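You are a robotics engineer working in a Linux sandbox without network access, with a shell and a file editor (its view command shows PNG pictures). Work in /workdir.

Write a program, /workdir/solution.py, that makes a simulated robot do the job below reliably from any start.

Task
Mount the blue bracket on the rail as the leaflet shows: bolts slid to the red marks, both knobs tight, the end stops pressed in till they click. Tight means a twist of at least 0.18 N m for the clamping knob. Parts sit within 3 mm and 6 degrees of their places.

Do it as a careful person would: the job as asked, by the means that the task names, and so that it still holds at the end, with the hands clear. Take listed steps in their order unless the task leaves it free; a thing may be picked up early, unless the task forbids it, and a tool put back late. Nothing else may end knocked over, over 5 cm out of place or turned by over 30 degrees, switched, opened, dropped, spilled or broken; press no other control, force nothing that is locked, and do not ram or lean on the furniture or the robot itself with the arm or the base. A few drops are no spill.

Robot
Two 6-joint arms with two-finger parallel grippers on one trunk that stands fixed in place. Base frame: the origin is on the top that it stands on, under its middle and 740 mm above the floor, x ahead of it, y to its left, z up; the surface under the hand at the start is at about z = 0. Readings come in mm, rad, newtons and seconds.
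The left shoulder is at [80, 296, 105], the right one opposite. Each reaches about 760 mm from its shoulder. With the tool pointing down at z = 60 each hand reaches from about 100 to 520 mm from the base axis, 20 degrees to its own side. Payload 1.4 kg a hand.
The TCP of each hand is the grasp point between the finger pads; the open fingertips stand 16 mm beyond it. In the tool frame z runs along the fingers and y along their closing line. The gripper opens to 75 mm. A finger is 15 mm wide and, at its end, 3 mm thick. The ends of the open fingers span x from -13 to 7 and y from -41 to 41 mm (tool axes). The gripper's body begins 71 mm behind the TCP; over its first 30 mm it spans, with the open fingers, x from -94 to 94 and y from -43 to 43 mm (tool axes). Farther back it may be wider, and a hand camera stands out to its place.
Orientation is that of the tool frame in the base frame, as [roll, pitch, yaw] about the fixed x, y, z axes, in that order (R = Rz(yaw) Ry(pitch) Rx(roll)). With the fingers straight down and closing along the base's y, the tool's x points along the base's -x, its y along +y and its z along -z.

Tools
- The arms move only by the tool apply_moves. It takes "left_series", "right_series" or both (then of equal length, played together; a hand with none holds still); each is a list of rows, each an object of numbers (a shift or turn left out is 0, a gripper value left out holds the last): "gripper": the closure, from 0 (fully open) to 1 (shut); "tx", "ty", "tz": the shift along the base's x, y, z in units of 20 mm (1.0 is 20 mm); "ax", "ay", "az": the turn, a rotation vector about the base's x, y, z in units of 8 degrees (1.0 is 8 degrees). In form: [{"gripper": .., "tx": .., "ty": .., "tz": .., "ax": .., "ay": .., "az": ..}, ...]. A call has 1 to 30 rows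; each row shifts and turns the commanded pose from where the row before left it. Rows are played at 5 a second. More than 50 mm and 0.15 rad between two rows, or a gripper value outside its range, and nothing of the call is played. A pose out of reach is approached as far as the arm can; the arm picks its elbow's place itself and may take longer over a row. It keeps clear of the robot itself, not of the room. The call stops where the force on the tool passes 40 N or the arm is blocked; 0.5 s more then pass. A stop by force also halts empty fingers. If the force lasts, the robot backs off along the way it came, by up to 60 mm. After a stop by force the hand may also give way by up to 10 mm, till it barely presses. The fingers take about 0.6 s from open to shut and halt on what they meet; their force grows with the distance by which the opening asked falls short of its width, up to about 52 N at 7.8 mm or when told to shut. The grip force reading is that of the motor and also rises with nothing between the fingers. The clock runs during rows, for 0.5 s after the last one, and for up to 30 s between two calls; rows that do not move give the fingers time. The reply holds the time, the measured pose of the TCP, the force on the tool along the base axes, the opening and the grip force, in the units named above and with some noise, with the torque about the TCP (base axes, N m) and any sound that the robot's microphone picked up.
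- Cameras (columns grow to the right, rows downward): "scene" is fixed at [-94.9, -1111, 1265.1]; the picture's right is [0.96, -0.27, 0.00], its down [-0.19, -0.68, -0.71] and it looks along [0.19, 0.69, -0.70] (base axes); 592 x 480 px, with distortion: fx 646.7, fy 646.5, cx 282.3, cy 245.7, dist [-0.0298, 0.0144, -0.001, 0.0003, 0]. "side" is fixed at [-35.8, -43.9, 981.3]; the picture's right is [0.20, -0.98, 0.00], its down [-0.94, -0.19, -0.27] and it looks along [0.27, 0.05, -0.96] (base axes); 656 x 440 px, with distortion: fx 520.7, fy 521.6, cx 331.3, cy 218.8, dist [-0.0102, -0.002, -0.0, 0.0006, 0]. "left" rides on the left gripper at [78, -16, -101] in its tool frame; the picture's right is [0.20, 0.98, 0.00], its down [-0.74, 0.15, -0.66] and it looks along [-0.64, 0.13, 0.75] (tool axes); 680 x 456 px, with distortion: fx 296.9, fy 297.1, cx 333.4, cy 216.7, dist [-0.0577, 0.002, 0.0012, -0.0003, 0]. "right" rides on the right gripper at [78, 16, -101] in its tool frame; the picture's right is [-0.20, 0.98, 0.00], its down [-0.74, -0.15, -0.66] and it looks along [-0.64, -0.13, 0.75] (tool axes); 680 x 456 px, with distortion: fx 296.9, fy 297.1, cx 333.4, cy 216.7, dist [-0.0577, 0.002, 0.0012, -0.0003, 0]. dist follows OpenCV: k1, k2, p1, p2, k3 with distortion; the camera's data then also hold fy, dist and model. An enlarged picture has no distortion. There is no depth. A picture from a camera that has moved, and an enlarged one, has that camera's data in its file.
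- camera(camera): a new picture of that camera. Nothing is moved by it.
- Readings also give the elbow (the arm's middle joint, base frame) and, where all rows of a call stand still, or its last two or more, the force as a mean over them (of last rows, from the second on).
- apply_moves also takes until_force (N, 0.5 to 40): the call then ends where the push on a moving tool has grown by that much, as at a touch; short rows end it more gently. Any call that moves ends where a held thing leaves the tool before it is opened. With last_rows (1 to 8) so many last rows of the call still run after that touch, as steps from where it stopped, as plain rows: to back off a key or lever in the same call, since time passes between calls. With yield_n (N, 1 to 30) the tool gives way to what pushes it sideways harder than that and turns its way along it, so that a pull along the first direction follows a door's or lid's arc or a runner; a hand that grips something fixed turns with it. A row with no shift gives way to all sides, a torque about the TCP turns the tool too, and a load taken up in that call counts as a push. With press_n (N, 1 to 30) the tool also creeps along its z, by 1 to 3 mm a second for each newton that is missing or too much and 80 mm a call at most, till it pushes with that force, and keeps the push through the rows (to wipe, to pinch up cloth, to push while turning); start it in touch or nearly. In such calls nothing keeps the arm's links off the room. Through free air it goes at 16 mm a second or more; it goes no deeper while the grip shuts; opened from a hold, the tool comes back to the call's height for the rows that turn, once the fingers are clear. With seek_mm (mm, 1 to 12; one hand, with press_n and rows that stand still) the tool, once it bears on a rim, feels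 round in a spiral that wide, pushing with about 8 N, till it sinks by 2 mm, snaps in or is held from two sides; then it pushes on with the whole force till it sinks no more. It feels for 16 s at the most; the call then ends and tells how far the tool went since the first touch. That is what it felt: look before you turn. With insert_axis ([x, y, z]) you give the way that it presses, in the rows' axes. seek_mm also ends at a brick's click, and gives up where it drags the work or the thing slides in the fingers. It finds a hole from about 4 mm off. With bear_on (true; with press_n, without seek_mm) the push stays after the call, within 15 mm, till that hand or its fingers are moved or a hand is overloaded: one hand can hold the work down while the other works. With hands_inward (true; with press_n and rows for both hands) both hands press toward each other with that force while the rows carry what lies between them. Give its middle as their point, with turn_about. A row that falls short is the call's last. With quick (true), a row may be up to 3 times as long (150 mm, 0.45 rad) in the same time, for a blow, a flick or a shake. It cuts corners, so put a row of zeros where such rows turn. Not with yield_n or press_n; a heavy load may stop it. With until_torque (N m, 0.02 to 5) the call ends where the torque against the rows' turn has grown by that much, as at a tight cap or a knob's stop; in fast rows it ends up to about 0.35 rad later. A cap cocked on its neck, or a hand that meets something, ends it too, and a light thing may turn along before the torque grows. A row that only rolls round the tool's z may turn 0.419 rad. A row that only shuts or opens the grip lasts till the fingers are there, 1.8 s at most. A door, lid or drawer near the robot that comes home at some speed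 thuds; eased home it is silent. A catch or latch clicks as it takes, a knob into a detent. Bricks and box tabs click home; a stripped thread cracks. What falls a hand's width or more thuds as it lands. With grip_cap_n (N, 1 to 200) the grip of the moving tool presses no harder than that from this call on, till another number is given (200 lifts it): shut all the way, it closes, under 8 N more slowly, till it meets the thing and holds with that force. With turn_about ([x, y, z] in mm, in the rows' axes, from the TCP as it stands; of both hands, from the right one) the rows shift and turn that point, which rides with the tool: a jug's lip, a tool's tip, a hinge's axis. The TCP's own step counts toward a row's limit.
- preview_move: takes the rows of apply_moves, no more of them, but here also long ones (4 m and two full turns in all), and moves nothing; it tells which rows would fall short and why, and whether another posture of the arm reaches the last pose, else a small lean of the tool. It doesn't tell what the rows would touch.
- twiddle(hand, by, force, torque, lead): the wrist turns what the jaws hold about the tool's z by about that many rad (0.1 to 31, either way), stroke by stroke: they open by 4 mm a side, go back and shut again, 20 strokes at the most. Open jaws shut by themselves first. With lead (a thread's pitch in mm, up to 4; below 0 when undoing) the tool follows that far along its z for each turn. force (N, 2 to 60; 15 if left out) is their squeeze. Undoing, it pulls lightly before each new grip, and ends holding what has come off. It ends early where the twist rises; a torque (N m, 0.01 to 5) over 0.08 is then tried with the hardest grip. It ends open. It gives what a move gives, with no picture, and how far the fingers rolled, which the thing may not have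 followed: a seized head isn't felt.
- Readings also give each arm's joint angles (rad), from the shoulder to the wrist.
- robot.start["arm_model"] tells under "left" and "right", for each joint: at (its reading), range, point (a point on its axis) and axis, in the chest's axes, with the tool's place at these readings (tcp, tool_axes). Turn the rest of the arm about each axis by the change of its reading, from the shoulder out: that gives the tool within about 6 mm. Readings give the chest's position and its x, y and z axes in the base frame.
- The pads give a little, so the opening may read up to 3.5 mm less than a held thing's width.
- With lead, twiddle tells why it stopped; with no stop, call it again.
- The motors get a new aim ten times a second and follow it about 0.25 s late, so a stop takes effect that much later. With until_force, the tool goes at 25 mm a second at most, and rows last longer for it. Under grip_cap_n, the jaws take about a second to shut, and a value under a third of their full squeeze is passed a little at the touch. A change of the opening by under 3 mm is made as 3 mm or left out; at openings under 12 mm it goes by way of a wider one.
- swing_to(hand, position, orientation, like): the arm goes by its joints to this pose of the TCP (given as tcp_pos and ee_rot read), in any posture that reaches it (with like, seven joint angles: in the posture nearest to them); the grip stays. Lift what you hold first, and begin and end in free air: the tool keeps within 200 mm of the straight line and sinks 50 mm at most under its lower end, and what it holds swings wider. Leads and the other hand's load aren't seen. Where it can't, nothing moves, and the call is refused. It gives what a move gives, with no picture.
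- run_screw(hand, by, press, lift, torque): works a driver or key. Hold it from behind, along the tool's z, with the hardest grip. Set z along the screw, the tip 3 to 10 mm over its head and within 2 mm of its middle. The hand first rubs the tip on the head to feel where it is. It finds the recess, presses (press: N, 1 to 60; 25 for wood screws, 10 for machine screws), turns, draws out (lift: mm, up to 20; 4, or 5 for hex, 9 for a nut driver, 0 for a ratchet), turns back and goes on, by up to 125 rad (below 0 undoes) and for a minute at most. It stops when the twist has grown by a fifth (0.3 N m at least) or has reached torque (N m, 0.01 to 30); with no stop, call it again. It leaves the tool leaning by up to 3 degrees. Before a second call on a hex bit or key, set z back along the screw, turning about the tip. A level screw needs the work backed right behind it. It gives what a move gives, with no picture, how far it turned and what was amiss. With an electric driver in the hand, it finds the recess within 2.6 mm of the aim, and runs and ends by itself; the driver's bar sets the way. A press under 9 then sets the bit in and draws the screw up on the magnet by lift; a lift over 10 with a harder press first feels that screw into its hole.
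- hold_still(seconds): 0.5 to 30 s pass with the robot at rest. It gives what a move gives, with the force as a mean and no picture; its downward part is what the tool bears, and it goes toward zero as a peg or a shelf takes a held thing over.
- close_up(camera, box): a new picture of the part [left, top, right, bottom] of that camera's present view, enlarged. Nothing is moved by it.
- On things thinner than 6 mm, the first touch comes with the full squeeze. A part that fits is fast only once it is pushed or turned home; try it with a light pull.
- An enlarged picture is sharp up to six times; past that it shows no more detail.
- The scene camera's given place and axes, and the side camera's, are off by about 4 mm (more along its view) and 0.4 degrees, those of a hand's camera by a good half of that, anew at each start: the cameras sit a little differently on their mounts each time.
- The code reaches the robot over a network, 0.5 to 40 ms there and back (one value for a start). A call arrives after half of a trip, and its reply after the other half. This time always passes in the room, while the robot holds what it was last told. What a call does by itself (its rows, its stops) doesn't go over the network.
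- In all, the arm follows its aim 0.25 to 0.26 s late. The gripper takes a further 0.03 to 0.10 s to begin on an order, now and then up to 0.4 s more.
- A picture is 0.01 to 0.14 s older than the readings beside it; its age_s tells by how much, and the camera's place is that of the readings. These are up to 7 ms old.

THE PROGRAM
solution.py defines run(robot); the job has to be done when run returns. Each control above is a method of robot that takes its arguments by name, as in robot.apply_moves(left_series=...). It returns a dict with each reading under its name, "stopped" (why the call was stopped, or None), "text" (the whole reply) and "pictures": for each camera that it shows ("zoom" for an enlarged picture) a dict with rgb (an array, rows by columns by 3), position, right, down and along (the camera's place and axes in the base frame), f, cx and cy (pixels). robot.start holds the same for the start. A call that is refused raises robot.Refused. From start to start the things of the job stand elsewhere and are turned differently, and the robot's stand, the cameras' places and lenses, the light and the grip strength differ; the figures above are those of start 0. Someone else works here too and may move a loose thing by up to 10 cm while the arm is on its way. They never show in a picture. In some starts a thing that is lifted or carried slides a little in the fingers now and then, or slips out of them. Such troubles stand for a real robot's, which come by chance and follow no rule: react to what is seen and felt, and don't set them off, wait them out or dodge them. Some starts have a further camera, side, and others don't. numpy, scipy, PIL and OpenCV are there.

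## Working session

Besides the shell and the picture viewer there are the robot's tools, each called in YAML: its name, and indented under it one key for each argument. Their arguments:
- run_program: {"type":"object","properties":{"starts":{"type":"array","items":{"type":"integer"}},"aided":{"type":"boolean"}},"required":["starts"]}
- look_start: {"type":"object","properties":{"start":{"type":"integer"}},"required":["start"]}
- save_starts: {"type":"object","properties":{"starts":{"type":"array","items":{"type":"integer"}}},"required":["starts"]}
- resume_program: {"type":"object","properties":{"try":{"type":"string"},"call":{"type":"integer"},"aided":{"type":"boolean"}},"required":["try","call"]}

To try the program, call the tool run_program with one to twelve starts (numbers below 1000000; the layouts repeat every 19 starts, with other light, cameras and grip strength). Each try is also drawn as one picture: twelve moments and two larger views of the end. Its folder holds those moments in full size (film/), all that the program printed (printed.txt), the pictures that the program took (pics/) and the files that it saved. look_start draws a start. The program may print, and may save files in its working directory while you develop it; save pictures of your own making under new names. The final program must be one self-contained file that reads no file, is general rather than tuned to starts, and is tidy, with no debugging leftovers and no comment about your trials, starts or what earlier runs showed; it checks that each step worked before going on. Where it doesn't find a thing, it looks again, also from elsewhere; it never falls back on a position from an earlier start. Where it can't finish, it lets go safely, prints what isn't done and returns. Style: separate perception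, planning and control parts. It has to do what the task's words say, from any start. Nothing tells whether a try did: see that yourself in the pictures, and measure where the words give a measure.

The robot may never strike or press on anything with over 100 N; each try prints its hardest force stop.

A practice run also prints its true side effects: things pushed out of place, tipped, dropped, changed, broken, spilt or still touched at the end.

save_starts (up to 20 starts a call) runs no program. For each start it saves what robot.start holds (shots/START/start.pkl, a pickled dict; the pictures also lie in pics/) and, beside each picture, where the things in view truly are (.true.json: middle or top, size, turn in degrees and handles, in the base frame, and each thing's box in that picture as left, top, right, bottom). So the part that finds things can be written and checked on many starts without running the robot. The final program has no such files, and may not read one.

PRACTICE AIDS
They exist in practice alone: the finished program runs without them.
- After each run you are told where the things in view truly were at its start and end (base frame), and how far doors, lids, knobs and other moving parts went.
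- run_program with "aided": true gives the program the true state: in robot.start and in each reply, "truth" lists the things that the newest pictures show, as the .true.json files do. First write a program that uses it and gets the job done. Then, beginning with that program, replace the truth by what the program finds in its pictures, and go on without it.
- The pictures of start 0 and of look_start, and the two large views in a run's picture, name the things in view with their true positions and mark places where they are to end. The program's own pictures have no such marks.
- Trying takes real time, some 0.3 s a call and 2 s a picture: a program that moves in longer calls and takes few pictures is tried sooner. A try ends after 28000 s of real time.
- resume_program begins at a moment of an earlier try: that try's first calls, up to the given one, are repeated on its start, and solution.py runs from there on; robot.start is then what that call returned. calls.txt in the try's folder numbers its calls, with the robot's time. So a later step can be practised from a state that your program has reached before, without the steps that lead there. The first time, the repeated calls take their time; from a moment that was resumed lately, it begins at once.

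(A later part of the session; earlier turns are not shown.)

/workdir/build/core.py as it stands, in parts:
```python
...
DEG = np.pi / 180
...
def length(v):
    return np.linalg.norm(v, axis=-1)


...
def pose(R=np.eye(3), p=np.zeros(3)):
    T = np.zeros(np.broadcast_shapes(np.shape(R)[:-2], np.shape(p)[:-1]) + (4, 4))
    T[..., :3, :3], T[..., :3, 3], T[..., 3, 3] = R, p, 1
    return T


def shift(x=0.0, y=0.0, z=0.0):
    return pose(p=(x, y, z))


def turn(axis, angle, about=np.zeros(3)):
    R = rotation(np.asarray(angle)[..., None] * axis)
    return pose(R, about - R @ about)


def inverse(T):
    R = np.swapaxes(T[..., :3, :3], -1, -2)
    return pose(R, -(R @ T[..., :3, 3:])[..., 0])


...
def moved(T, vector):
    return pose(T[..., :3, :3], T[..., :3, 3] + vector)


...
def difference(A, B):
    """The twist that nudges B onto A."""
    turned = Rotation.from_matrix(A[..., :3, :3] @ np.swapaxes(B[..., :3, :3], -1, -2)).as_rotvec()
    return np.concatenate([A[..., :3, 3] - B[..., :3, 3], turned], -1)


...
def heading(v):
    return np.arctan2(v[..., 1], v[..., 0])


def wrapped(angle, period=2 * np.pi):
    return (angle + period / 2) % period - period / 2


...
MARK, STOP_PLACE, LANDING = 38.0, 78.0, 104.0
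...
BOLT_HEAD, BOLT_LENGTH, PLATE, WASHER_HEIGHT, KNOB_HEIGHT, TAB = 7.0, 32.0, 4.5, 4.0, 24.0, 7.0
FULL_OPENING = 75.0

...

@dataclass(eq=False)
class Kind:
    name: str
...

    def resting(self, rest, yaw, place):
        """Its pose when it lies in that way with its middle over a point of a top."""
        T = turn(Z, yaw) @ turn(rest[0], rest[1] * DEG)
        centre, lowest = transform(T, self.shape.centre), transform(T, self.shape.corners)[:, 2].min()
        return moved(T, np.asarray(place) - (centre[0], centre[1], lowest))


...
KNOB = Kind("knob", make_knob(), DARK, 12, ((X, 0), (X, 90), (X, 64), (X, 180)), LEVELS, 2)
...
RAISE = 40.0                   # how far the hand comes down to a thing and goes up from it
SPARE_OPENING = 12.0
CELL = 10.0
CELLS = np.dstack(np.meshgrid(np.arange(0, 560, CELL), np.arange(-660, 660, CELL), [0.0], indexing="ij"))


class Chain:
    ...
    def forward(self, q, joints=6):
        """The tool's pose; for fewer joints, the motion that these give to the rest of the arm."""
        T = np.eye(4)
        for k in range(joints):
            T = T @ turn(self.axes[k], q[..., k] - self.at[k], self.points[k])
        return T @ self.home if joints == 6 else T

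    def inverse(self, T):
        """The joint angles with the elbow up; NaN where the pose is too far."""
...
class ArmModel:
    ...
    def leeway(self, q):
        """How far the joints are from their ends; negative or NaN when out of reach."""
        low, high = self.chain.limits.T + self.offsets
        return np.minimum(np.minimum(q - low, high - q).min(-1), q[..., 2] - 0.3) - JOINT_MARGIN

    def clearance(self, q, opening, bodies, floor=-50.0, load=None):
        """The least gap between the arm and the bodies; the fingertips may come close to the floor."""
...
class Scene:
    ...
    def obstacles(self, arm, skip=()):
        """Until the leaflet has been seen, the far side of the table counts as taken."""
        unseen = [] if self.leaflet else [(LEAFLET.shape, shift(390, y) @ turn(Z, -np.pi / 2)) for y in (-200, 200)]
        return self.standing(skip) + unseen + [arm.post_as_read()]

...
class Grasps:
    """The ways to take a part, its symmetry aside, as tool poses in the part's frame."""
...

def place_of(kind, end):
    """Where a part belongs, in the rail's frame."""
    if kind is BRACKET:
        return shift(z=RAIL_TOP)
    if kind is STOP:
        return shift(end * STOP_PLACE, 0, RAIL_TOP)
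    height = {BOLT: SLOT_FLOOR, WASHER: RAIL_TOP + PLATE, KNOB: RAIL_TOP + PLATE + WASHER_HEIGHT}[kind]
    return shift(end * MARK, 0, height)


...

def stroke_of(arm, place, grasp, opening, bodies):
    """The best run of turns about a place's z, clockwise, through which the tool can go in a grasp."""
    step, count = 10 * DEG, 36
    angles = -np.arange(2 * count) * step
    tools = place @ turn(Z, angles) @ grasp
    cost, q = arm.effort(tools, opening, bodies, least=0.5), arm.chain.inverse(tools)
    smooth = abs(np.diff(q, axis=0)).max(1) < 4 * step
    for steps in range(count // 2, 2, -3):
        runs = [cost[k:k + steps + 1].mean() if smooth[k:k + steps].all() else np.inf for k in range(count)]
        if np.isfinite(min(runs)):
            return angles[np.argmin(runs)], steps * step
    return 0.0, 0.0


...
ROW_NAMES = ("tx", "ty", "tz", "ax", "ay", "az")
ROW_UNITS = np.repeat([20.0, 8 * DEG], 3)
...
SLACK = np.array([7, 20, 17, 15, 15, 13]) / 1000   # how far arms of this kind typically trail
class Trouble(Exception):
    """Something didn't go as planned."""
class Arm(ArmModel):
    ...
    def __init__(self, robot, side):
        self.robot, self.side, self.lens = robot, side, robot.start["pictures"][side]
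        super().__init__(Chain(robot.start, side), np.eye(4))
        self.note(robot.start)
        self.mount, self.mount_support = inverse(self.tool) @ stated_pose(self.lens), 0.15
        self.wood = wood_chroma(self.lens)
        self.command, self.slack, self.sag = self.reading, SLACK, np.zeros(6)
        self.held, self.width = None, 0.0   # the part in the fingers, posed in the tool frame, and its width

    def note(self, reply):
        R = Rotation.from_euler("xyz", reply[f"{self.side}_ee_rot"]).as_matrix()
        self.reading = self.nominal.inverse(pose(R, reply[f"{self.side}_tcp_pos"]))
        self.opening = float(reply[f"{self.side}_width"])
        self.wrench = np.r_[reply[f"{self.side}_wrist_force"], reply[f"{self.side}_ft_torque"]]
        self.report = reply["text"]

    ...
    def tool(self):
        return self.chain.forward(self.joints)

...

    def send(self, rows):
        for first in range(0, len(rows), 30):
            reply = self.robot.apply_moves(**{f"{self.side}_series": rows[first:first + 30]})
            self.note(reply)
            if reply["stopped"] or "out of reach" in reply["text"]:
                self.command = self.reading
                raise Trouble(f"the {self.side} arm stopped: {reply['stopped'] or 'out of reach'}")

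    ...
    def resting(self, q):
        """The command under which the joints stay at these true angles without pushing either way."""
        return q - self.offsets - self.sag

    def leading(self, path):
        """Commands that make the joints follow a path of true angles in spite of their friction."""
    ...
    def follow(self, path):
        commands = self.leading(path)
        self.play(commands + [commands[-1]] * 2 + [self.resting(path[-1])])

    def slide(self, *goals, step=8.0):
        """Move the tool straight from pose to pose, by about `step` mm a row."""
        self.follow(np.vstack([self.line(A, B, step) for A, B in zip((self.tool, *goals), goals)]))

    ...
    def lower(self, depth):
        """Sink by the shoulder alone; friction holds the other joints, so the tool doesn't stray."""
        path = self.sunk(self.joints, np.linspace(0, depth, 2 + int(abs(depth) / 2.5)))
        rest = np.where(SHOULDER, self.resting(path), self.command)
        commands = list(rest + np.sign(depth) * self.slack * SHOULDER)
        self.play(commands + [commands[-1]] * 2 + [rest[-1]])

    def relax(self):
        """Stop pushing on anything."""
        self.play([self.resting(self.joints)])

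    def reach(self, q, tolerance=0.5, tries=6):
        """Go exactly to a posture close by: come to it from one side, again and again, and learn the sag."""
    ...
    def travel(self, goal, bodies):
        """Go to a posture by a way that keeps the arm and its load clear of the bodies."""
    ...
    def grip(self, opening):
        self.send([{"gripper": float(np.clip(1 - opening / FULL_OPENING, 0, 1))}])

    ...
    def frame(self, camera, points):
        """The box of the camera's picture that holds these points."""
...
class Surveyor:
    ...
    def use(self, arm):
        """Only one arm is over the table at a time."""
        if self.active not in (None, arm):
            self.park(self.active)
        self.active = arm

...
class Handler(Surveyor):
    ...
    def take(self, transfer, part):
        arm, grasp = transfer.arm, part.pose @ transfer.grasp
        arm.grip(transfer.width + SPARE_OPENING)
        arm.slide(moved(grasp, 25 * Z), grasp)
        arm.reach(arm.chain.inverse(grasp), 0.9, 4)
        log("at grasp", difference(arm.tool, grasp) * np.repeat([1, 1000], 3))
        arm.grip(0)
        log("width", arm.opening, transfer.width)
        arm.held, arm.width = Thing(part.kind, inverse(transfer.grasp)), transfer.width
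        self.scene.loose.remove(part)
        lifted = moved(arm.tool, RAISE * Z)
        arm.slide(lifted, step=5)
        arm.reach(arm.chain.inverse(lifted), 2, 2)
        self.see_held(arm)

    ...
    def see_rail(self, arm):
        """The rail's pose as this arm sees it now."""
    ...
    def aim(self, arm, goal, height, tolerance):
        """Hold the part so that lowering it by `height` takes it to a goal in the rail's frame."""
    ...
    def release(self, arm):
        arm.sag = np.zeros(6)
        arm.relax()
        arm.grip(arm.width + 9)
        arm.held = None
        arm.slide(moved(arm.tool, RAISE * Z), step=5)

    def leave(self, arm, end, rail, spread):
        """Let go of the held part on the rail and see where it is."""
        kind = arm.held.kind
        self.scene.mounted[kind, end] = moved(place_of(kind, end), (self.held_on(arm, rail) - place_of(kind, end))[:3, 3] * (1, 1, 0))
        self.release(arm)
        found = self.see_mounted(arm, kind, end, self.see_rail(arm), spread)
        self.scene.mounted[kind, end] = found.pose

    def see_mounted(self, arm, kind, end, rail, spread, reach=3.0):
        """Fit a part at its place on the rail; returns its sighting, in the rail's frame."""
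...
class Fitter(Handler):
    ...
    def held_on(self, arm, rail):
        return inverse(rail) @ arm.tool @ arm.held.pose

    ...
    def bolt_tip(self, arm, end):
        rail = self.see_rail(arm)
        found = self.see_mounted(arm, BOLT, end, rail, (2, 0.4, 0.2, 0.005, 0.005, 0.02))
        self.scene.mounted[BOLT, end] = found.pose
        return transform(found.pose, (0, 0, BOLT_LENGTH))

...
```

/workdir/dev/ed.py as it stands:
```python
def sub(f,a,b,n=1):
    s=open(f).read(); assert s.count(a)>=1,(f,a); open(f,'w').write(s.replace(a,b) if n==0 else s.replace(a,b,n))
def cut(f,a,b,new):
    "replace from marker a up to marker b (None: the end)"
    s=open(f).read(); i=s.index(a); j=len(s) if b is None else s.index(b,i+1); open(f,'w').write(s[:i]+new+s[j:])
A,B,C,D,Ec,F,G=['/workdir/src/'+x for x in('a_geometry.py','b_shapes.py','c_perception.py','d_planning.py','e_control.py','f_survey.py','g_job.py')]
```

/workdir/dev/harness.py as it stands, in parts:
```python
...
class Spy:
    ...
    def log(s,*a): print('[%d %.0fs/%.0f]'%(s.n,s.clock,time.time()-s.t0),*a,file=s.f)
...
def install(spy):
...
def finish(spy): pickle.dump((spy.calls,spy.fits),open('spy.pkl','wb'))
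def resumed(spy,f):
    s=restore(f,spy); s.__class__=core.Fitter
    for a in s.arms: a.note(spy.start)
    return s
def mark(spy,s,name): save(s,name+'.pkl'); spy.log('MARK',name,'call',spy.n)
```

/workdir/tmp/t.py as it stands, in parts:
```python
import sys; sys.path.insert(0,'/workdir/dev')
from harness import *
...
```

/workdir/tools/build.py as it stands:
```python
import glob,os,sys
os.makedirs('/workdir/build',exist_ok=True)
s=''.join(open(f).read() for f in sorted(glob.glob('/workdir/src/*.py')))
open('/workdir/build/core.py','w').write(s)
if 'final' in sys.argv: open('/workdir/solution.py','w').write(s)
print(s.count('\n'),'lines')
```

```bash
cd /workdir && cat $(ls -d runs/* | tail -1)/dev.log | cut -c1-250 | grep -v "sight RAIL\|locate\|held\|reach\|MARK open\|width"
```

```text
[335 0s/0] plan knob right 2.4 end 1 lean 7 [ 209.2 -151.7   81.3] None
[339 608s/10]     sight KNOB pic 339 sup 0.37 col 0.63 strain 1.1 score 0.62 [ 208.9 -150.5   27.6] tilt 3.2 0.1s
[339 608s/11]     settled KNOB pic 339 sup 0.37 col 0.63 strain 1.1 score 0.62 [ 208.9 -150.5   27.6] tilt 3.2 0.0s
[339 608s/11] plan knob right 2.4 end 1 lean 4 [ 207.6 -149.8   84.1] None
[342 612s/15]     sight KNOB pic 342 sup 0.40 col 0.63 strain 0.1 score 0.65 [ 209.8 -150.    27.8] tilt 3.2 0.1s
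[342 612s/16]     settled KNOB pic 342 sup 0.40 col 0.63 strain 0.1 score 0.65 [ 209.8 -150.    27.8] tilt 3.2 0.0s
[342 612s/16] plan knob right 0.9 end 1 lean 4 [ 208.4 -149.6   84.3] None
[346 621s/23] at grasp [-0.8  0.5 -0.8  4.1  4.2  1.8]
[350 628s/33]     sight KNOB pic 350 sup 0.34 col 0.62 strain 2.8 score 0.58 [ 210.6 -150.2   66.8] tilt 2.1 0.0s
[350 628s/33] stroke -350.0 150.0
[354 636s/48]     sight BOLT pic 354 sup 0.46 col 0.00 strain 0.2 score 0.45 [160.4  47.   57.3] tilt 0.3 0.0s
[354 636s/48] mounted bolt 1 [ 0.5 -0.7  0.   2.8  1.5 13.5]
[355 636s/49]     sight KNOB pic 355 sup 0.47 col 0.62 strain 0.2 score 0.72 [160.4  47.6 116.7] tilt 0.9 0.0s
[356 636s/50] aim [  0.1  -0.2 -27.6   3.8 -16.7  -8. ]
[364 655s/78]     sight KNOB pic 364 sup 0.47 col 0.60 strain 0.1 score 0.71 [160.1  47.   89. ] tilt 0.7 0.0s
[365 655s/79] aim [-0.2  0.7  0.7  2.2  0.9  8. ]
[371 669s/98]     sight KNOB pic 371 sup 0.48 col 0.62 strain 0.0 score 0.73 [159.4  47.3  90.1] tilt 0.7 0.0s
[372 669s/99] aim [ 0.2  0.7 -0.2  1.2 -2.2 -1.9]
[375 675s/107]     sight KNOB pic 375 sup 0.45 col 0.62 strain 0.0 score 0.70 [159.6  47.8  90.3] tilt 0.9 0.1s
[376 675s/108] aim [-0.  -0.  -1.  -2.3  0.4  4. ]
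[376 675s/108] MARK over call 376
[377 677s/113] lowered [38.5, 0.32, 71.39] [-0.1 -1.3  0.2  0.  -0.   0. ]
[378 682s/125] stroke 0 [37.17, 0.25, 71.08] lag 11 [0.9 5.1 3.4] [0.08, 0.08, 0.09]
[382 684s/130]     sight KNOB pic 382 sup 0.42 col 0.86 strain 2.1 score 0.75 [159.2  47.3  82.8] tilt 0.2 0.1s
[382 684s/130] mounted knob 1 [    1.2    -0.1     8.5     0.9     4.9 -1906.4]
[383 690s/134]    back [37.96, 0.62, 69.73]
[385 696s/146] stroke 1 [37.02, 1.03, 69.68] lag 12 [0.3 5.1 1.1] [0.07, -0.01, 0.08]
[388 702s/152]    back [38.16, 0.31, 68.94]
[390 708s/164] stroke 2 [36.19, 0.88, 68.51] lag 12 [0.2 4.7 0.8] [0.08, 0.03, 0.07]
[393 715s/170]    back [37.63, 0.56, 67.42]
[395 721s/182] stroke 3 [36.5, 1.23, 67.17] lag 12 [0.6 3.1 0.3] [0.04, 0.03, 0.06]
[399 723s/186]     sight KNOB pic 399 sup 0.43 col 0.88 strain 5.9 score 0.75 [160.9  47.1  81.5] tilt 0.5 0.1s
[399 723s/186] mounted knob 1 [    0.4    -0.2     7.    -11.1    -1.1 -1818. ]
[400 728s/190]    back [37.31, 1.55, 65.43]
[402 734s/204] stroke 4 [38.17, 0.69, 65.33] lag 15 [0.6 4.7 0.4] [0.07, 0.06, 0.06]
[405 741s/212]    back [36.19, 1.09, 64.26]
[407 747s/225] stroke 5 [37.74, 1.84, 63.9] lag 10 [1.2 5.5 1.7] [0.12, 0.05, 0.08]
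[410 754s/232]    back [35.58, 1.17, 62.5]
[412 760s/247] stroke 6 [36.96, 1.59, 62.63] lag 11 [1.7 5.1 1. ] [0.08, 0.03, 0.07]
[416 762s/252]     sight KNOB pic 416 sup 0.12 col 0.31 strain 0.3 score 0.24 [162.6  45.3  75.2] tilt 0.4 0.1s
[416 762s/252] mounted knob 1 [   -0.5     1.5     0.9    -2.3    11.7 -1913.1]
[417 767s/257]    back [35.6, 0.73, 61.45]
[419 773s/275] stroke 7 [37.8, 1.64, 61.32] lag 10 [0.4 4.6 1.1] [0.08, 0.04, 0.08]
[422 780s/283]    back [35.21, 1.72, 60.23]
[424 788s/301] stroke 8 [36.72, 1.59, 59.81] lag 10 [0.8 5.2 1.5] [0.1, 0.06, 0.1]
[427 794s/309]    back [35.98, 1.49, 58.31]
[429 801s/325] stroke 9 [35.0, 0.37, 58.1] lag 12 [0.1 4.7 0.7] [0.08, 0.03, 0.08]
[433 803s/331]     sight KNOB pic 433 sup 0.14 col 0.17 strain 1.3 score 0.20 [165.8  46.5  68.4] tilt 0.9 0.1s
[433 803s/331] mounted knob 1 [   -3.7     0.     -5.8   -20.6     1.5 -1851.6]
[434 808s/336]    back [36.16, 1.06, 56.95]
[436 815s/352] stroke 10 [33.71, 0.2, 56.64] lag 8 [ 1.7  4.8 -0.6] [0.06, 0.03, 0.09]
[439 821s/364]    back [35.66, 0.35, 55.07]
[441 828s/379] stroke 11 [32.87, -0.09, 55.02] lag 8 [1.7 5.  1.7] [0.09, 0.03, 0.07]
[444 834s/391]    back [36.13, 0.22, 53.68]
[446 840s/409] stroke 12 [31.8, -0.06, 53.49] lag 6 [0.2 2.8 0.7] [0.07, 0.03, 0.07]
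[450 842s/415]     sight KNOB pic 450 sup 0.20 col 0.31 strain 4.0 score 0.31 [166.1  46.7  65.9] tilt 1.4 0.1s
[450 842s/415] mounted knob 1 [   -3.6    -0.2    -8.3   -14.8   -22.2 -1960.8]
[451 847s/423]    back [34.29, 0.29, 52.47]
[453 854s/439] stroke 13 [32.82, 1.18, 52.04] lag 6 [0.2 4.1 0.1] [0.01, 0.03, 0.07]
[456 860s/452]    back [34.06, 0.83, 50.84]
[458 867s/468] stroke 14 [30.85, 0.41, 50.41] lag 4 [1.4 6.3 0.8] [-0.01, 0.05, 0.08]
[461 873s/482]    back [34.76, 0.54, 48.5]
[463 880s/498] stroke 15 [30.15, 0.12, 48.31] lag 2 [1.5 4.3 0.1] [0.07, 0.02, 0.06]
[467 881s/504]     sight KNOB pic 467 sup 0.13 col 0.16 strain 0.4 score 0.19 [170.3  45.9  59.6] tilt 1.7 0.1s
[467 881s/504] mounted knob 1 [   -7.8     0.3   -14.4   -35.4    -1.4 -1956.4]
[468 886s/516]    back [33.33, 0.13, 47.62]
[470 893s/538] stroke 16 [27.17, -0.81, 47.75] lag -2 [1.8 5.1 1.3] [0.05, 0.02, 0.11]
[473 900s/556]    back [34.06, 0.55, 47.62]
[475 902s/563]   ! apply_moves stopped in row 5 (right hand): the torque grew by the amount asked; the commanded pose is now the measured one stopped in row 5 (right hand): the torque grew by the amount asked; the commanded pose is now the measured o
[475 902s/563] stroke 17 [33.61, -0.85, 47.53] lag 1975 [-0.3 -0.2  0.6] [-0.03, 0.0, -0.09]
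[475 902s/563] clock: 902.5
left_tcp_pos: [153.2, 551.8, 230.3]
left_ee_rot: [3.124, 0.415, -1.88]
left_wrist_force: [-0.6, -1.0, 0.9]
left_ft_torque: [0.02, -0.01, 0.02]
left_grip_force: 0.0
left_joint angles: [-1.199, -0.147, 0.0, 1.543, 1.332, 1.613, 0.056]
left_elbow: [53.0, 282.9, 366.0]
right_tcp_pos: [184.7, 34.2, 76.3]
right_ee_rot: [3.088, 0.086, -0.452]
right_wrist_force: [-0.3, -0.2, 0.6]
right_ft_torque: [-0.03, 0.0, -0.09]
right_grip_force: 52.2
right_joint angles: [1.292, 0.396, 0.0, 1.531, 1.253, 1.477, -1.403]
right_elbow: [94.0, -183.1, 349.0]
right joints allow a turn about the tool's z of: [3.665, -0.524]
chest position: [0.0, 0.1, 105.2]
chest axes: [[1.0, 0.0, 0.0], [0.0, 1.0, 0.0], [0.0, 0.0, 1.0]]
stopped in row 5 (right hand): the torque grew by the amount asked; the commanded pose is now the measured one
[475 902s/563] MARK seated call 475
```

```bash
cd /workdir
cat > tmp/e.py <<'EOF'
import sys; sys.path.insert(0,'/workdir/dev')
from ed import *
cut(Ec,'    def send(self, rows):','    def resting(','''    def send(self, rows, **until):
        """Play rows; tells whether the stop that was asked for has ended them."""
        for first in range(0, len(rows), 30):
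            reply = self.robot.apply_moves(**{f"{self.side}_series": rows[first:first + 30]}, **until)
            self.note(reply)
            if reply["stopped"] or "out of reach" in reply["text"]:
                self.command = self.reading
                if until and "asked" in str(reply["stopped"]):
                    return True
                raise Trouble(f"the {self.side} arm stopped: {reply['stopped'] or 'out of reach'}")
        return False

    def play(self, commands, **until):
        """Send these joint commands, one a row; steps too long for a row are split."""
        if not np.isfinite(commands).all():
            raise Trouble(f"the way is out of the {self.side} arm's reach")
        poses, rows = self.nominal.forward(np.vstack([self.command, commands])), []
        for twist in difference(poses[1:], poses[:-1]):
            parts = int(max(length(twist[:3]) / 48, length(twist[3:]) / 0.145)) + 1
            rows += [dict(zip(ROW_NAMES, map(float, twist / parts / ROW_UNITS)))] * parts
        self.command = np.array(commands[-1])
        return self.send(rows, **until)

''')
sub(Ec,"self.command, self.slack, self.sag = self.reading, SLACK, np.zeros(6)","self.command, self.slack = self.reading, SLACK\n        self.sag = self.empty_sag = np.zeros(6)")
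sub(G,"        arm.sag = np.zeros(6)\n","        arm.sag = arm.empty_sag\n")
sub(G,"        arm.grip(0)\n","        arm.empty_sag = arm.sag\n        arm.grip(0)\n")
cut(D,"def stroke_of(","@dataclass\nclass Transfer:",'''def plan_stroke(arm, place, grasp, bodies):
    """The best clockwise run of turns about a place's z that the tool can go through in a grasp.

    Returns its cost and its angles, which are a lobe of the knob apart.
    """
    angles = -np.arange(72) * LOBE / 3
    q = arm.chain.inverse(place @ turn(Z, angles) @ grasp)
    free = (arm.leeway(q) > 0) & (abs(np.diff(q, axis=0, append=q[-1:])).max(1) < LOBE)
    gap = np.full(len(q), -np.inf)
    gap[free] = arm.clearance(q[free], TURNING_OPENING, bodies)
    runs = [(6 / lobes + np.interp(gap[k:k + 3 * lobes + 1].min(), (-0.5, 0.5, 2, 4), (99, 6, 1.2, 0)),
             angles[k:k + 3 * lobes + 1:3]) for lobes in range(1, 6) for k in range(36)]
    return min(runs, key=lambda run: run[0])


''')
sub(D,"SPARE_OPENING = 12.0\n","SPARE_OPENING = 12.0\nLOBE = 30 * DEG\nTURNING_OPENING = 37.5         # of the fingers as they go back round a knob\n")
sub(D,"def place_of(",'''TURNING_GRASP = Grasps(((0, 0, 18), (0,), 31, 3, 0)).tools[0]


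def place_of(''')
open(G,'a').write('''
    def mount_knob(self, arm, end):
        """Set the knob on its bolt and give it a first turn, so that the thread takes."""
        grasp, bodies = inverse(arm.held.pose), self.scene.obstacles(arm)
        tip = self.bolt_tip(arm, end)
        cost, angles = plan_stroke(arm, self.scene.rail @ pose(p=tip - 4 * Z), grasp, bodies)
        log("stroke", cost, angles / DEG)
        arm.travel(arm.chain.inverse(self.scene.rail @ pose(p=tip + 25 * Z) @ turn(Z, angles[0]) @ grasp), bodies)
        rail = self.aim(arm, pose(p=tip - Z) @ turn(Z, angles[0]), 5, 0.6)
        arm.lower(10)
        log("lowered", self.held_on(arm, rail)[:3, 3])
        turns = np.linspace(angles[0], angles[-1], 4 * len(angles))
        arm.follow(arm.chain.inverse(rail @ pose(p=tip - 5 * Z) @ turn(Z, turns) @ inverse(arm.held.pose)))
        self.leave(arm, end, rail, (2, 1, 3, 0.03, 0.03, 0.1), tip[2] - 2.5)

    def see_knob(self, arm, end):
        """The rail's pose, and the knob's place in the rail's frame."""
        rail = self.see_rail(arm)
        found = self.see_mounted(arm, KNOB, end, rail, (2, 0.6, 1, 0.01, 0.01, 0.2))
        self.scene.mounted[KNOB, end] = found.pose
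        return rail, found.pose[:3, 3] * (1, 0, 1)

    def tighten(self, end):
        scene, place = self.scene, place_of(KNOB, end)
        plans = [(*plan_stroke(arm, scene.rail @ place, TURNING_GRASP, scene.obstacles(arm, [(KNOB, end)])), arm) for arm in self.arms]
        log("strokes", [(c, a / DEG) for c, a, _ in plans])
        _, angles, arm = min(plans, key=lambda plan: plan[0] - 0.5 * (plan[2] is self.active))
        self.use(arm)
        arm.grip(TURNING_OPENING)
        above = moved(scene.rail @ pose(p=scene.mounted[KNOB, end][:3, 3]) @ turn(Z, angles[0]) @ TURNING_GRASP, 25 * Z)
        arm.travel(arm.chain.inverse(above), scene.obstacles(arm))
        aside = np.zeros(len(angles))
        for _ in range(60):
            for _ in range(4):
                rail, knob = self.see_knob(arm, end)
                grasp = rail @ pose(p=knob) @ turn(Z, angles[0]) @ TURNING_GRASP
                off = difference(grasp, arm.tool)
                log("regrasp", off * np.repeat([1, 1000], 3))
                if length(off[:3]) < 2.5:
                    break
                if length(off[:3]) > 10:
                    arm.reach(arm.chain.inverse(moved(grasp, 15 * Z)), 1, 3)
                    arm.slide(grasp)
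                arm.reach(arm.chain.inverse(grasp), 1, 3)
            arm.grip(0)
            held = inverse(TURNING_GRASP)
            held[0, 3] = (inverse(arm.tool) @ rail @ pose(p=knob))[0, 3]
            for k in range(1, len(angles)):
                turns = np.linspace(angles[k - 1], angles[k], 6)[1:]
                heights = knob[2] + PITCH * (turns - angles[0]) / (2 * np.pi)
                along = end * MARK + np.interp(-turns, -angles, aside)
                path = arm.chain.inverse(rail @ pose(p=np.c_[along, 0 * along, heights]) @ turn(Z, turns) @ inverse(held))
                stopped = arm.play(arm.leading(path), until_torque=0.15)
                now = inverse(rail) @ arm.tool @ held
                log("  turn", k, np.round(now[:3, 3], 2).tolist(), "%.1f" % heights[-1], "lag %.0f" % (1000 * wrapped(heading(now[:3, 0]) - angles[k])), arm.wrench[:3], np.round(arm.wrench[3:], 2).tolist(), arm.opening, aside)
                if stopped:
                    return arm, rail, held, angles
                aside[k] = np.clip(aside[k] - 0.5 * (now[0, 3] - end * MARK), -3, 3)
            arm.relax()
            arm.grip(TURNING_OPENING)
            turns = np.linspace(angles[-1], angles[0], 4 * len(angles) - 3)
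            arm.follow(arm.chain.inverse(rail @ shift(end * MARK, 0, heights[-1]) @ turn(Z, turns) @ TURNING_GRASP))
''')
sub(G,"def leave(self, arm, end, rail, spread):","def leave(self, arm, end, rail, spread, height=None):")
sub(G,"        self.release(arm)\n        found = self.see_mounted(arm, kind","        if height:\n            self.scene.mounted[kind, end][2, 3] = height\n        self.release(arm)\n        found = self.see_mounted(arm, kind")
sub(B,"FULL_OPENING = 75.0","PITCH = 1.5\nFULL_OPENING = 75.0")
EOF
python tmp/e.py && python tools/build.py && cat > solution.py <<'EOF'
import sys; sys.path.insert(0,'/workdir/dev')
from harness import *
from core import *
def run(robot):
    spy=Spy(robot,376); install(spy); log=spy.log
    try:
        s=resumed(spy,'/workdir/runs/022_start0/over.pkl'); arm=s.active; end=1
        for a in s.arms: a.empty_sag=np.zeros(6)
        arm.lower(-20)
        s.mount_knob(arm,end); mark(spy,s,'on')
        arm,rail,held,angles=s.tighten(end); s.tmp=(rail,held,angles); mark(spy,s,'seated')
        def at(a,H): return rail@pose(p=H[:3,3])@turn(Z,a)@inverse(held)
        H=inverse(rail)@arm.tool@held; a0=heading(H[:3,0])
        for d in list(np.arange(0.02,0.3,0.02)):
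            arm.play(arm.leading(arm.chain.inverse(at(np.array([a0-d]),H)))[-1:]*2)
            now=inverse(rail)@arm.tool@held
            log('cmd %.0f got %.0f'%(d*1000,1000*wrapped(a0-heading(now[:3,0]))),now[:3,3],arm.wrench[:3],np.round(arm.wrench[3:],2).tolist(),(arm.command-arm.resting(arm.joints))*1000)
    except Exception: spy.log(traceback.format_exc())
    finish(spy)
EOF
```

```text
1756 lines
```

resume_program:
  try: "022_start0"
  call: 376

```text
start 0: the program ran to its end; ended at 1125 s after 327 calls; force stops 0; side effects: rail knob0 is still touched; picture: runs/023_start0/film.png
truly, at the start (base frame, mm): slotted rail middle [198.0, 47.0, 27.0], turned 179.0 degrees; angle bracket middle [297.0, -205.0, 35.0], turned -90.0 degrees; short slot bolt middle [326.0, 322.0, 28.0], turned 74.0 degrees; gold washer middle [226.0, 305.0, 23.0], turned -111.0 degrees; short slot bolt middle [286.0, 302.0, 28.0], turned -78.0 degrees; gold washer middle [201.0, 239.0, 23.0], turned -111.0 degrees; clamping knob middle [209.0, -149.0, 24.0], turned -54.0 degrees; end stop middle [237.0, -315.0, 24.0], turned -90.0 degrees; clamping knob middle [236.0, -262.0, 24.0], turned 109.0 degrees; end stop middle [297.0, -315.0, 24.0], turned -90.0 degrees; rail leaflet middle [540.0, 120.0, 133.0], turned -74.0 degrees; bracket board middle [265.0, -240.0, 10.0], turned -90.0 degrees; short bolt board middle [250.0, 285.0, 12.0], turned -111.0 degrees
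truly, at the end (base frame, mm): slotted rail middle [198.0, 47.0, 27.0], turned 179.0 degrees; angle bracket middle [198.0, 42.0, 77.0], turned 179.0 degrees; short slot bolt middle [156.0, 48.0, 58.0], turned -5.0 degrees; gold washer middle [157.0, 48.0, 61.0], turned -143.0 degrees; short slot bolt middle [237.0, 47.0, 58.0], turned 179.0 degrees; gold washer middle [237.0, 46.0, 61.0], turned -94.0 degrees; clamping knob middle [156.0, 48.0, 75.0], turned -179.0 degrees; end stop middle [237.0, -315.0, 24.0], turned -90.0 degrees; clamping knob middle [236.0, -262.0, 24.0], turned 109.0 degrees; end stop middle [297.0, -315.0, 24.0], turned -90.0 degrees; short bolt board middle [250.0, 285.0, 12.0], turned -111.0 degrees; bracket board middle [265.0, -240.0, 10.0], turned -90.0 degrees; rail leaflet middle [540.0, 120.0, 133.0], turned -74.0 degrees
```

```bash
cd /workdir && cat $(ls -d runs/* | tail -1)/dev.log | cut -c1-200 | grep -v "sight\|locate\|held\|reach\|MARK open\|width" > tmp/l.txt; wc -l tmp/l.txt; head -32 tmp/l.txt; echo ...; tail -40 tmp/l.txt
```

```text
185 tmp/l.txt
[379 678s/6] mounted bolt 1 [ 0.5 -0.4 -0.   1.6  1.3 13.5]
[379 678s/6] stroke 1.8858527426824638 [-350. -380. -410. -440. -470. -500.]
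[382 680s/11] aim [  0.1  -0.8 -21.8  11.7  -4.5 -10.4]
[389 693s/33] aim [-0.2  0.7  0.4  2.8  2.1  3.4]
[397 710s/60] aim [ 0.1  0.9 -0.5 -1.2  0.3 -2.4]
[402 718s/73] aim [ 0.3  0.2 -0.3 -2.9  1.8  6.7]
[403 721s/78] lowered [38.4  0.6 71.2]
[409 732s/101] mounted knob 1 [  0.8  -0.3   8.8   7.6  17.1 190.8]
[409 732s/101] MARK on call 409
[409 732s/101] strokes [(np.float64(6.0), array([-220., -250.])), (np.float64(2.1477990248816674), array([ -40.,  -70., -100., -130.]))]
[413 739s/108] mounted knob 1 [ -0.4   0.1   8.6  -3.3  16.5 190.7]
[413 739s/108] regrasp [ -1.1   2.9 -29.5  -4.8  -3.4   5.9]
[420 752s/121] mounted knob 1 [ -0.3  -0.    8.4 -12.   16.1 191.2]
[420 752s/121] regrasp [-0.4  0.9  1.1 -3.6 -1.7  0.2]
[422 755s/128]   turn 1 [36.71, 0.63, 69.91] 70.8 lag 20 [-0.7 -5.2  0.3] [-0.02, 0.06, 0.06] 30.5 [0. 0. 0. 0.]
[423 757s/132]   turn 2 [37.25, 0.65, 69.63] 70.7 lag 32 [-1.2 -5.6 -0.7] [0.04, -0.01, 0.08] 30.5 [0.  0.6 0.  0. ]
[424 759s/135]   turn 3 [36.12, -0.24, 69.13] 70.5 lag 34 [2.4 6.  3.8] [-0.06, 0.1, 0.07] 30.5 [0.  0.6 0.4 0. ]
[429 764s/144] mounted knob 1 [  0.1   0.    8.3 -19.   10.5 215.3]
[429 764s/144] regrasp [ 0.2 -0.4  3.7  2.8  1.6  2.5]
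[432 768s/148] mounted knob 1 [  0.3  -0.    8.3 -22.5   4.3 218.5]
[432 768s/148] regrasp [-0.4  1.   0.4  0.5 -2.9 -0.8]
[434 771s/155]   turn 1 [37.18, 1.12, 70.41] 70.7 lag 30 [-1.9 -4.5 -0.4] [-0.04, 0.07, 0.07] 30.7 [0.  0.6 0.4 0.9]
[435 773s/159]   turn 2 [37.96, 0.94, 70.15] 70.5 lag 33 [-1.4 -4.7 -0.1] [0.0, 0.02, 0.03] 30.7 [0.  1.1 0.4 0.9]
[436 774s/162]   turn 3 [36.89, -0.17, 69.93] 70.4 lag 32 [0.6 5.3 2.7] [0.0, 0.09, 0.06] 30.7 [0.  1.1 0.4 0.9]
[441 780s/171] mounted knob 1 [  0.4   0.1   8.2 -22.5  -4.5 249.9]
[441 780s/171] regrasp [-0.1 -0.4  3.2  0.3  1.9  0.2]
[444 784s/175] mounted knob 1 [  0.4   0.2   8.3 -20.  -12.3 264.9]
[444 784s/175] regrasp [-0.4  0.2  1.7 -0.2  3.1 -0.2]
[446 787s/183]   turn 1 [38.08, 0.27, 69.46] 70.6 lag 31 [ 0.1 -4.6 -0.6] [0.0, -0.01, 0.05] 30.7 [0.  1.1 0.4 1.5]
[447 789s/187]   turn 2 [37.66, 0.45, 69.57] 70.5 lag 21 [-1.9 -4.8  0. ] [0.0, 0.04, 0.04] 30.7 [0.  1.  0.4 1.5]
[448 791s/191]   turn 3 [37.41, -0.35, 68.91] 70.4 lag 34 [1.9 4.9 3.1] [-0.03, 0.09, 0.07] 30.7 [0.  1.  0.6 1.5]
[453 797s/199] mounted knob 1 [  1.5   0.4   8.  -18.8 -18.  300.7]
...
[651 1062s/663] mounted knob 1 [  2.    0.6   2.3 -17.4 -23.8 867.4]
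[651 1062s/663] regrasp [-0.4  0.1  0.1 -0.2 -0.1 -4. ]
[653 1065s/669]   turn 1 [38.56, 0.3, 64.73] 64.7 lag 18 [-2.4 -5.8 -0.6] [0.01, 0.0, 0.04] 30.8 [ 0.  -1.9 -1.   2.4]
[654 1067s/673]   turn 2 [38.63, -0.17, 64.72] 64.6 lag 32 [-1.4 -5.8 -0.2] [0.06, 0.04, 0.07] 30.8 [ 0.  -2.2 -1.   2.4]
[655 1068s/678]   turn 3 [38.79, -0.54, 64.43] 64.5 lag 24 [1.3 4.2 3.6] [0.05, 0.07, 0.1] 30.8 [ 0.  -2.2 -1.3  2.4]
[660 1074s/685] mounted knob 1 [  2.    0.5   1.9 -15.3 -23.2 911.5]
[660 1074s/685] regrasp [-1.9 -2.1  3.9  7.5 -0.9  3.6]
[663 1077s/690] mounted knob 1 [  1.4   0.4   2.  -15.4 -22.8 956.4]
[663 1077s/690] regrasp [ 0.  -1.1  1.1  0.7  1.3 -2.9]
[665 1081s/697]   turn 1 [38.82, 0.23, 63.75] 64.4 lag 30 [-1.3 -4.2 -0.3] [0.0, -0.02, 0.07] 30.7 [ 0.  -2.2 -1.3  2. ]
[666 1082s/701]   turn 2 [38.06, 0.02, 63.7] 64.2 lag 32 [-2.6 -5.7  0.4] [0.06, 0.06, 0.06] 30.7 [ 0.  -2.6 -1.3  2. ]
[667 1084s/704]   turn 3 [38.24, -0.52, 63.95] 64.1 lag 35 [2.1 5.9 2.6] [-0.04, 0.06, 0.05] 30.7 [ 0.  -2.6 -1.4  2. ]
[672 1090s/711] mounted knob 1 [  2.3   0.6   1.9 -16.5 -23.6 979.9]
[672 1090s/711] regrasp [-1.4 -1.6  4.8  5.6 -1.5  3.3]
[675 1093s/715] mounted knob 1 [  2.1   0.6   2.1 -17.2 -22.2 987.9]
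[675 1093s/715] regrasp [ 0.1 -0.3  1.   0.5 -0.3 -0.6]
[677 1097s/721]   turn 1 [39.25, -0.01, 63.71] 64.4 lag 28 [-2.2 -6.1  0.1] [0.01, -0.03, 0.05] 30.6 [ 0.  -2.6 -1.4  1.8]
[678 1098s/724]   turn 2 [38.41, 0.1, 63.71] 64.3 lag 30 [-3.3 -5.3  0.1] [0.05, 0.07, 0.06] 30.6 [ 0.  -3.  -1.4  1.8]
[679 1100s/728]   turn 3 [38.39, -0.43, 63.74] 64.2 lag 32 [2.2 3.3 3.3] [0.07, 0.08, 0.09] 30.6 [ 0.  -3.  -1.6  1.8]
[684 1106s/735] mounted knob 1 [   2.6    0.7    1.9  -17.5  -19.9 1034.7]
[684 1106s/735] regrasp [-1.9 -0.   3.1  3.  -1.   5.2]
[687 1109s/739] mounted knob 1 [   2.5    0.7    2.1  -20.6  -18.4 1033.8]
[687 1109s/739] regrasp [ 0.9 -0.2  1.5 -2.2  3.   1.5]
[689 1112s/743]   ! apply_moves stopped in row 4 (right hand): the torque grew by the amount asked; the commanded pose is now the measured one stopped in row 4 (right hand): the torque grew by the amo
[689 1112s/743]   turn 1 [40.39, -0.22, 63.33] 64.5 lag 290 [-1.2  0.   1.2] [0.09, -0.16, -0.08] 30.2 [ 0.  -3.  -1.6  1.6]
[689 1112s/743] MARK seated call 689
[690 1113s/745] cmd 20 got -3 [41.8 -0.7 63.6] [ 0.4 -2.1 -3.6] [-0.05, 0.05, 0.07] [ -2.4 -19.   20.3 -21.9   6.3  27. ]
[691 1114s/747] cmd 40 got 17 [41.1 -0.4 63.2] [-1.4 -6.6 -0.7] [0.02, -0.07, 0.05] [-13.9  -6.    7.4 -25.4 -21.1  30.7]
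[692 1115s/749] cmd 60 got 30 [41.  -0.4 63.4] [ 0.6 -1.3  0.3] [-0.06, -0.01, 0.06] [-15.  -18.6  18.7 -21.5 -22.8  35.7]
[693 1116s/751] cmd 80 got 57 [41.2 -0.8 63.3] [-0.6 -7.9 -3.5] [0.09, -0.04, 0.04] [-14.3 -14.7   2.1 -35.  -20.8  30.1]
[694 1117s/753] cmd 100 got 75 [41.1 -0.5 63.3] [ 0.4 -0.9 -0.7] [-0.01, 0.0, 0.06] [-15.5 -27.8  31.3 -32.2 -23.7  30.9]
[695 1118s/755] cmd 120 got 96 [41.2 -0.4 63.3] [ 0.1 -0.3  0.5] [-0.02, 0.01, 0.09] [-14.4 -25.8  28.8 -30.2 -21.6  31.2]
[696 1118s/757] cmd 140 got 110 [41.  -0.3 63.3] [ 0.3  0.  -0.3] [-0.06, -0.09, 0.07] [-14.7 -24.   26.1 -28.3 -22.   35.9]
[697 1119s/759] cmd 160 got 131 [41.  -0.3 63.3] [ 0.7 -1.1  0.2] [-0.02, 0.06, 0.06] [-15.7 -20.8  21.6 -24.  -24.2  34. ]
[698 1120s/761] cmd 180 got 152 [41.  -0.2 63.3] [-0.5 -1.4 -0.8] [-0.05, -0.03, 0.07] [-15.  -19.5  19.9 -22.8 -22.9  33.8]
[699 1121s/763] cmd 200 got 175 [41.2 -0.5 63.2] [-1.7 -6.8  0.7] [0.02, -0.05, 0.07] [-14.8  -8.8  12.5 -29.5 -22.   30.9]
[700 1122s/765] cmd 220 got 196 [41.1 -0.3 63.3] [ 0.3 -1.8 -0.1] [-0.03, 0.04, 0.09] [-14.9 -23.6  25.9 -27.4 -22.9  29.9]
[701 1123s/766] cmd 240 got 210 [41.  -0.3 63.4] [ 0.5 -0.8  0.7] [-0.06, -0.06, 0.09] [-14.2 -21.6  23.3 -25.7 -20.8  36.7]
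[702 1124s/768] cmd 260 got 230 [40.9 -0.2 63.3] [-1.3 -3.2  0.1] [-0.07, 0.04, 0.1] [-14.9 -18.9  19.  -22.  -22.6  36.2]
[703 1125s/770] cmd 280 got 255 [41.2 -0.7 63.2] [-1.1 -8.9 -2.4] [0.12, -0.11, 0.1] [-13.4 -15.4   4.5 -36.8 -18.6  32.3]
```

```bash
cd /workdir && grep "sight RAIL" runs/023_start0/dev.log | cut -c1-130 | awk 'NR%4==1' ; python dev/show.py 023_start0 tmp/a.png 419 420 686 687
```

```text
[378 678s/5]     sight RAIL pic 378 sup 0.52 col 0.79 strain 0.1 score 0.84 [198.6  46.   27.2] tilt 0.1 0.0s
[402 718s/73]     sight RAIL pic 402 sup 0.46 col 0.81 strain 0.2 score 0.78 [198.1  46.4  27.5] tilt 0.0 0.1s
[428 764s/143]     sight RAIL pic 428 sup 0.63 col 0.82 strain 0.2 score 0.96 [198.   45.7  26.8] tilt 0.2 0.1s
[452 797s/198]     sight RAIL pic 452 sup 0.63 col 0.82 strain 0.2 score 0.96 [197.9  45.7  26.8] tilt 0.2 0.1s
[476 828s/255]     sight RAIL pic 476 sup 0.62 col 0.83 strain 0.2 score 0.95 [197.9  45.7  26.9] tilt 0.2 0.1s
[500 860s/312]     sight RAIL pic 500 sup 0.64 col 0.82 strain 0.2 score 0.97 [197.8  45.9  26.9] tilt 0.2 0.1s
[524 892s/372]     sight RAIL pic 524 sup 0.65 col 0.83 strain 0.2 score 0.98 [197.4  45.8  26.8] tilt 0.2 0.1s
[548 924s/433]     sight RAIL pic 548 sup 0.63 col 0.82 strain 0.2 score 0.96 [197.9  45.9  27.1] tilt 0.2 0.1s
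[573 958s/491]     sight RAIL pic 573 sup 0.63 col 0.82 strain 0.3 score 0.96 [197.3  45.9  26.9] tilt 0.2 0.1s
[598 992s/548]     sight RAIL pic 598 sup 0.64 col 0.82 strain 0.2 score 0.97 [197.7  45.9  26.9] tilt 0.2 0.1s
[622 1024s/604]     sight RAIL pic 622 sup 0.62 col 0.82 strain 0.2 score 0.95 [197.9  46.   26.7] tilt 0.2 0.1s
[646 1056s/656]     sight RAIL pic 646 sup 0.62 col 0.83 strain 0.2 score 0.95 [197.8  45.7  27. ] tilt 0.2 0.1s
[671 1090s/710]     sight RAIL pic 671 sup 0.62 col 0.83 strain 0.2 score 0.95 [197.8  45.7  27. ] tilt 0.2 0.1s
[419, 420, 686, 687]
```

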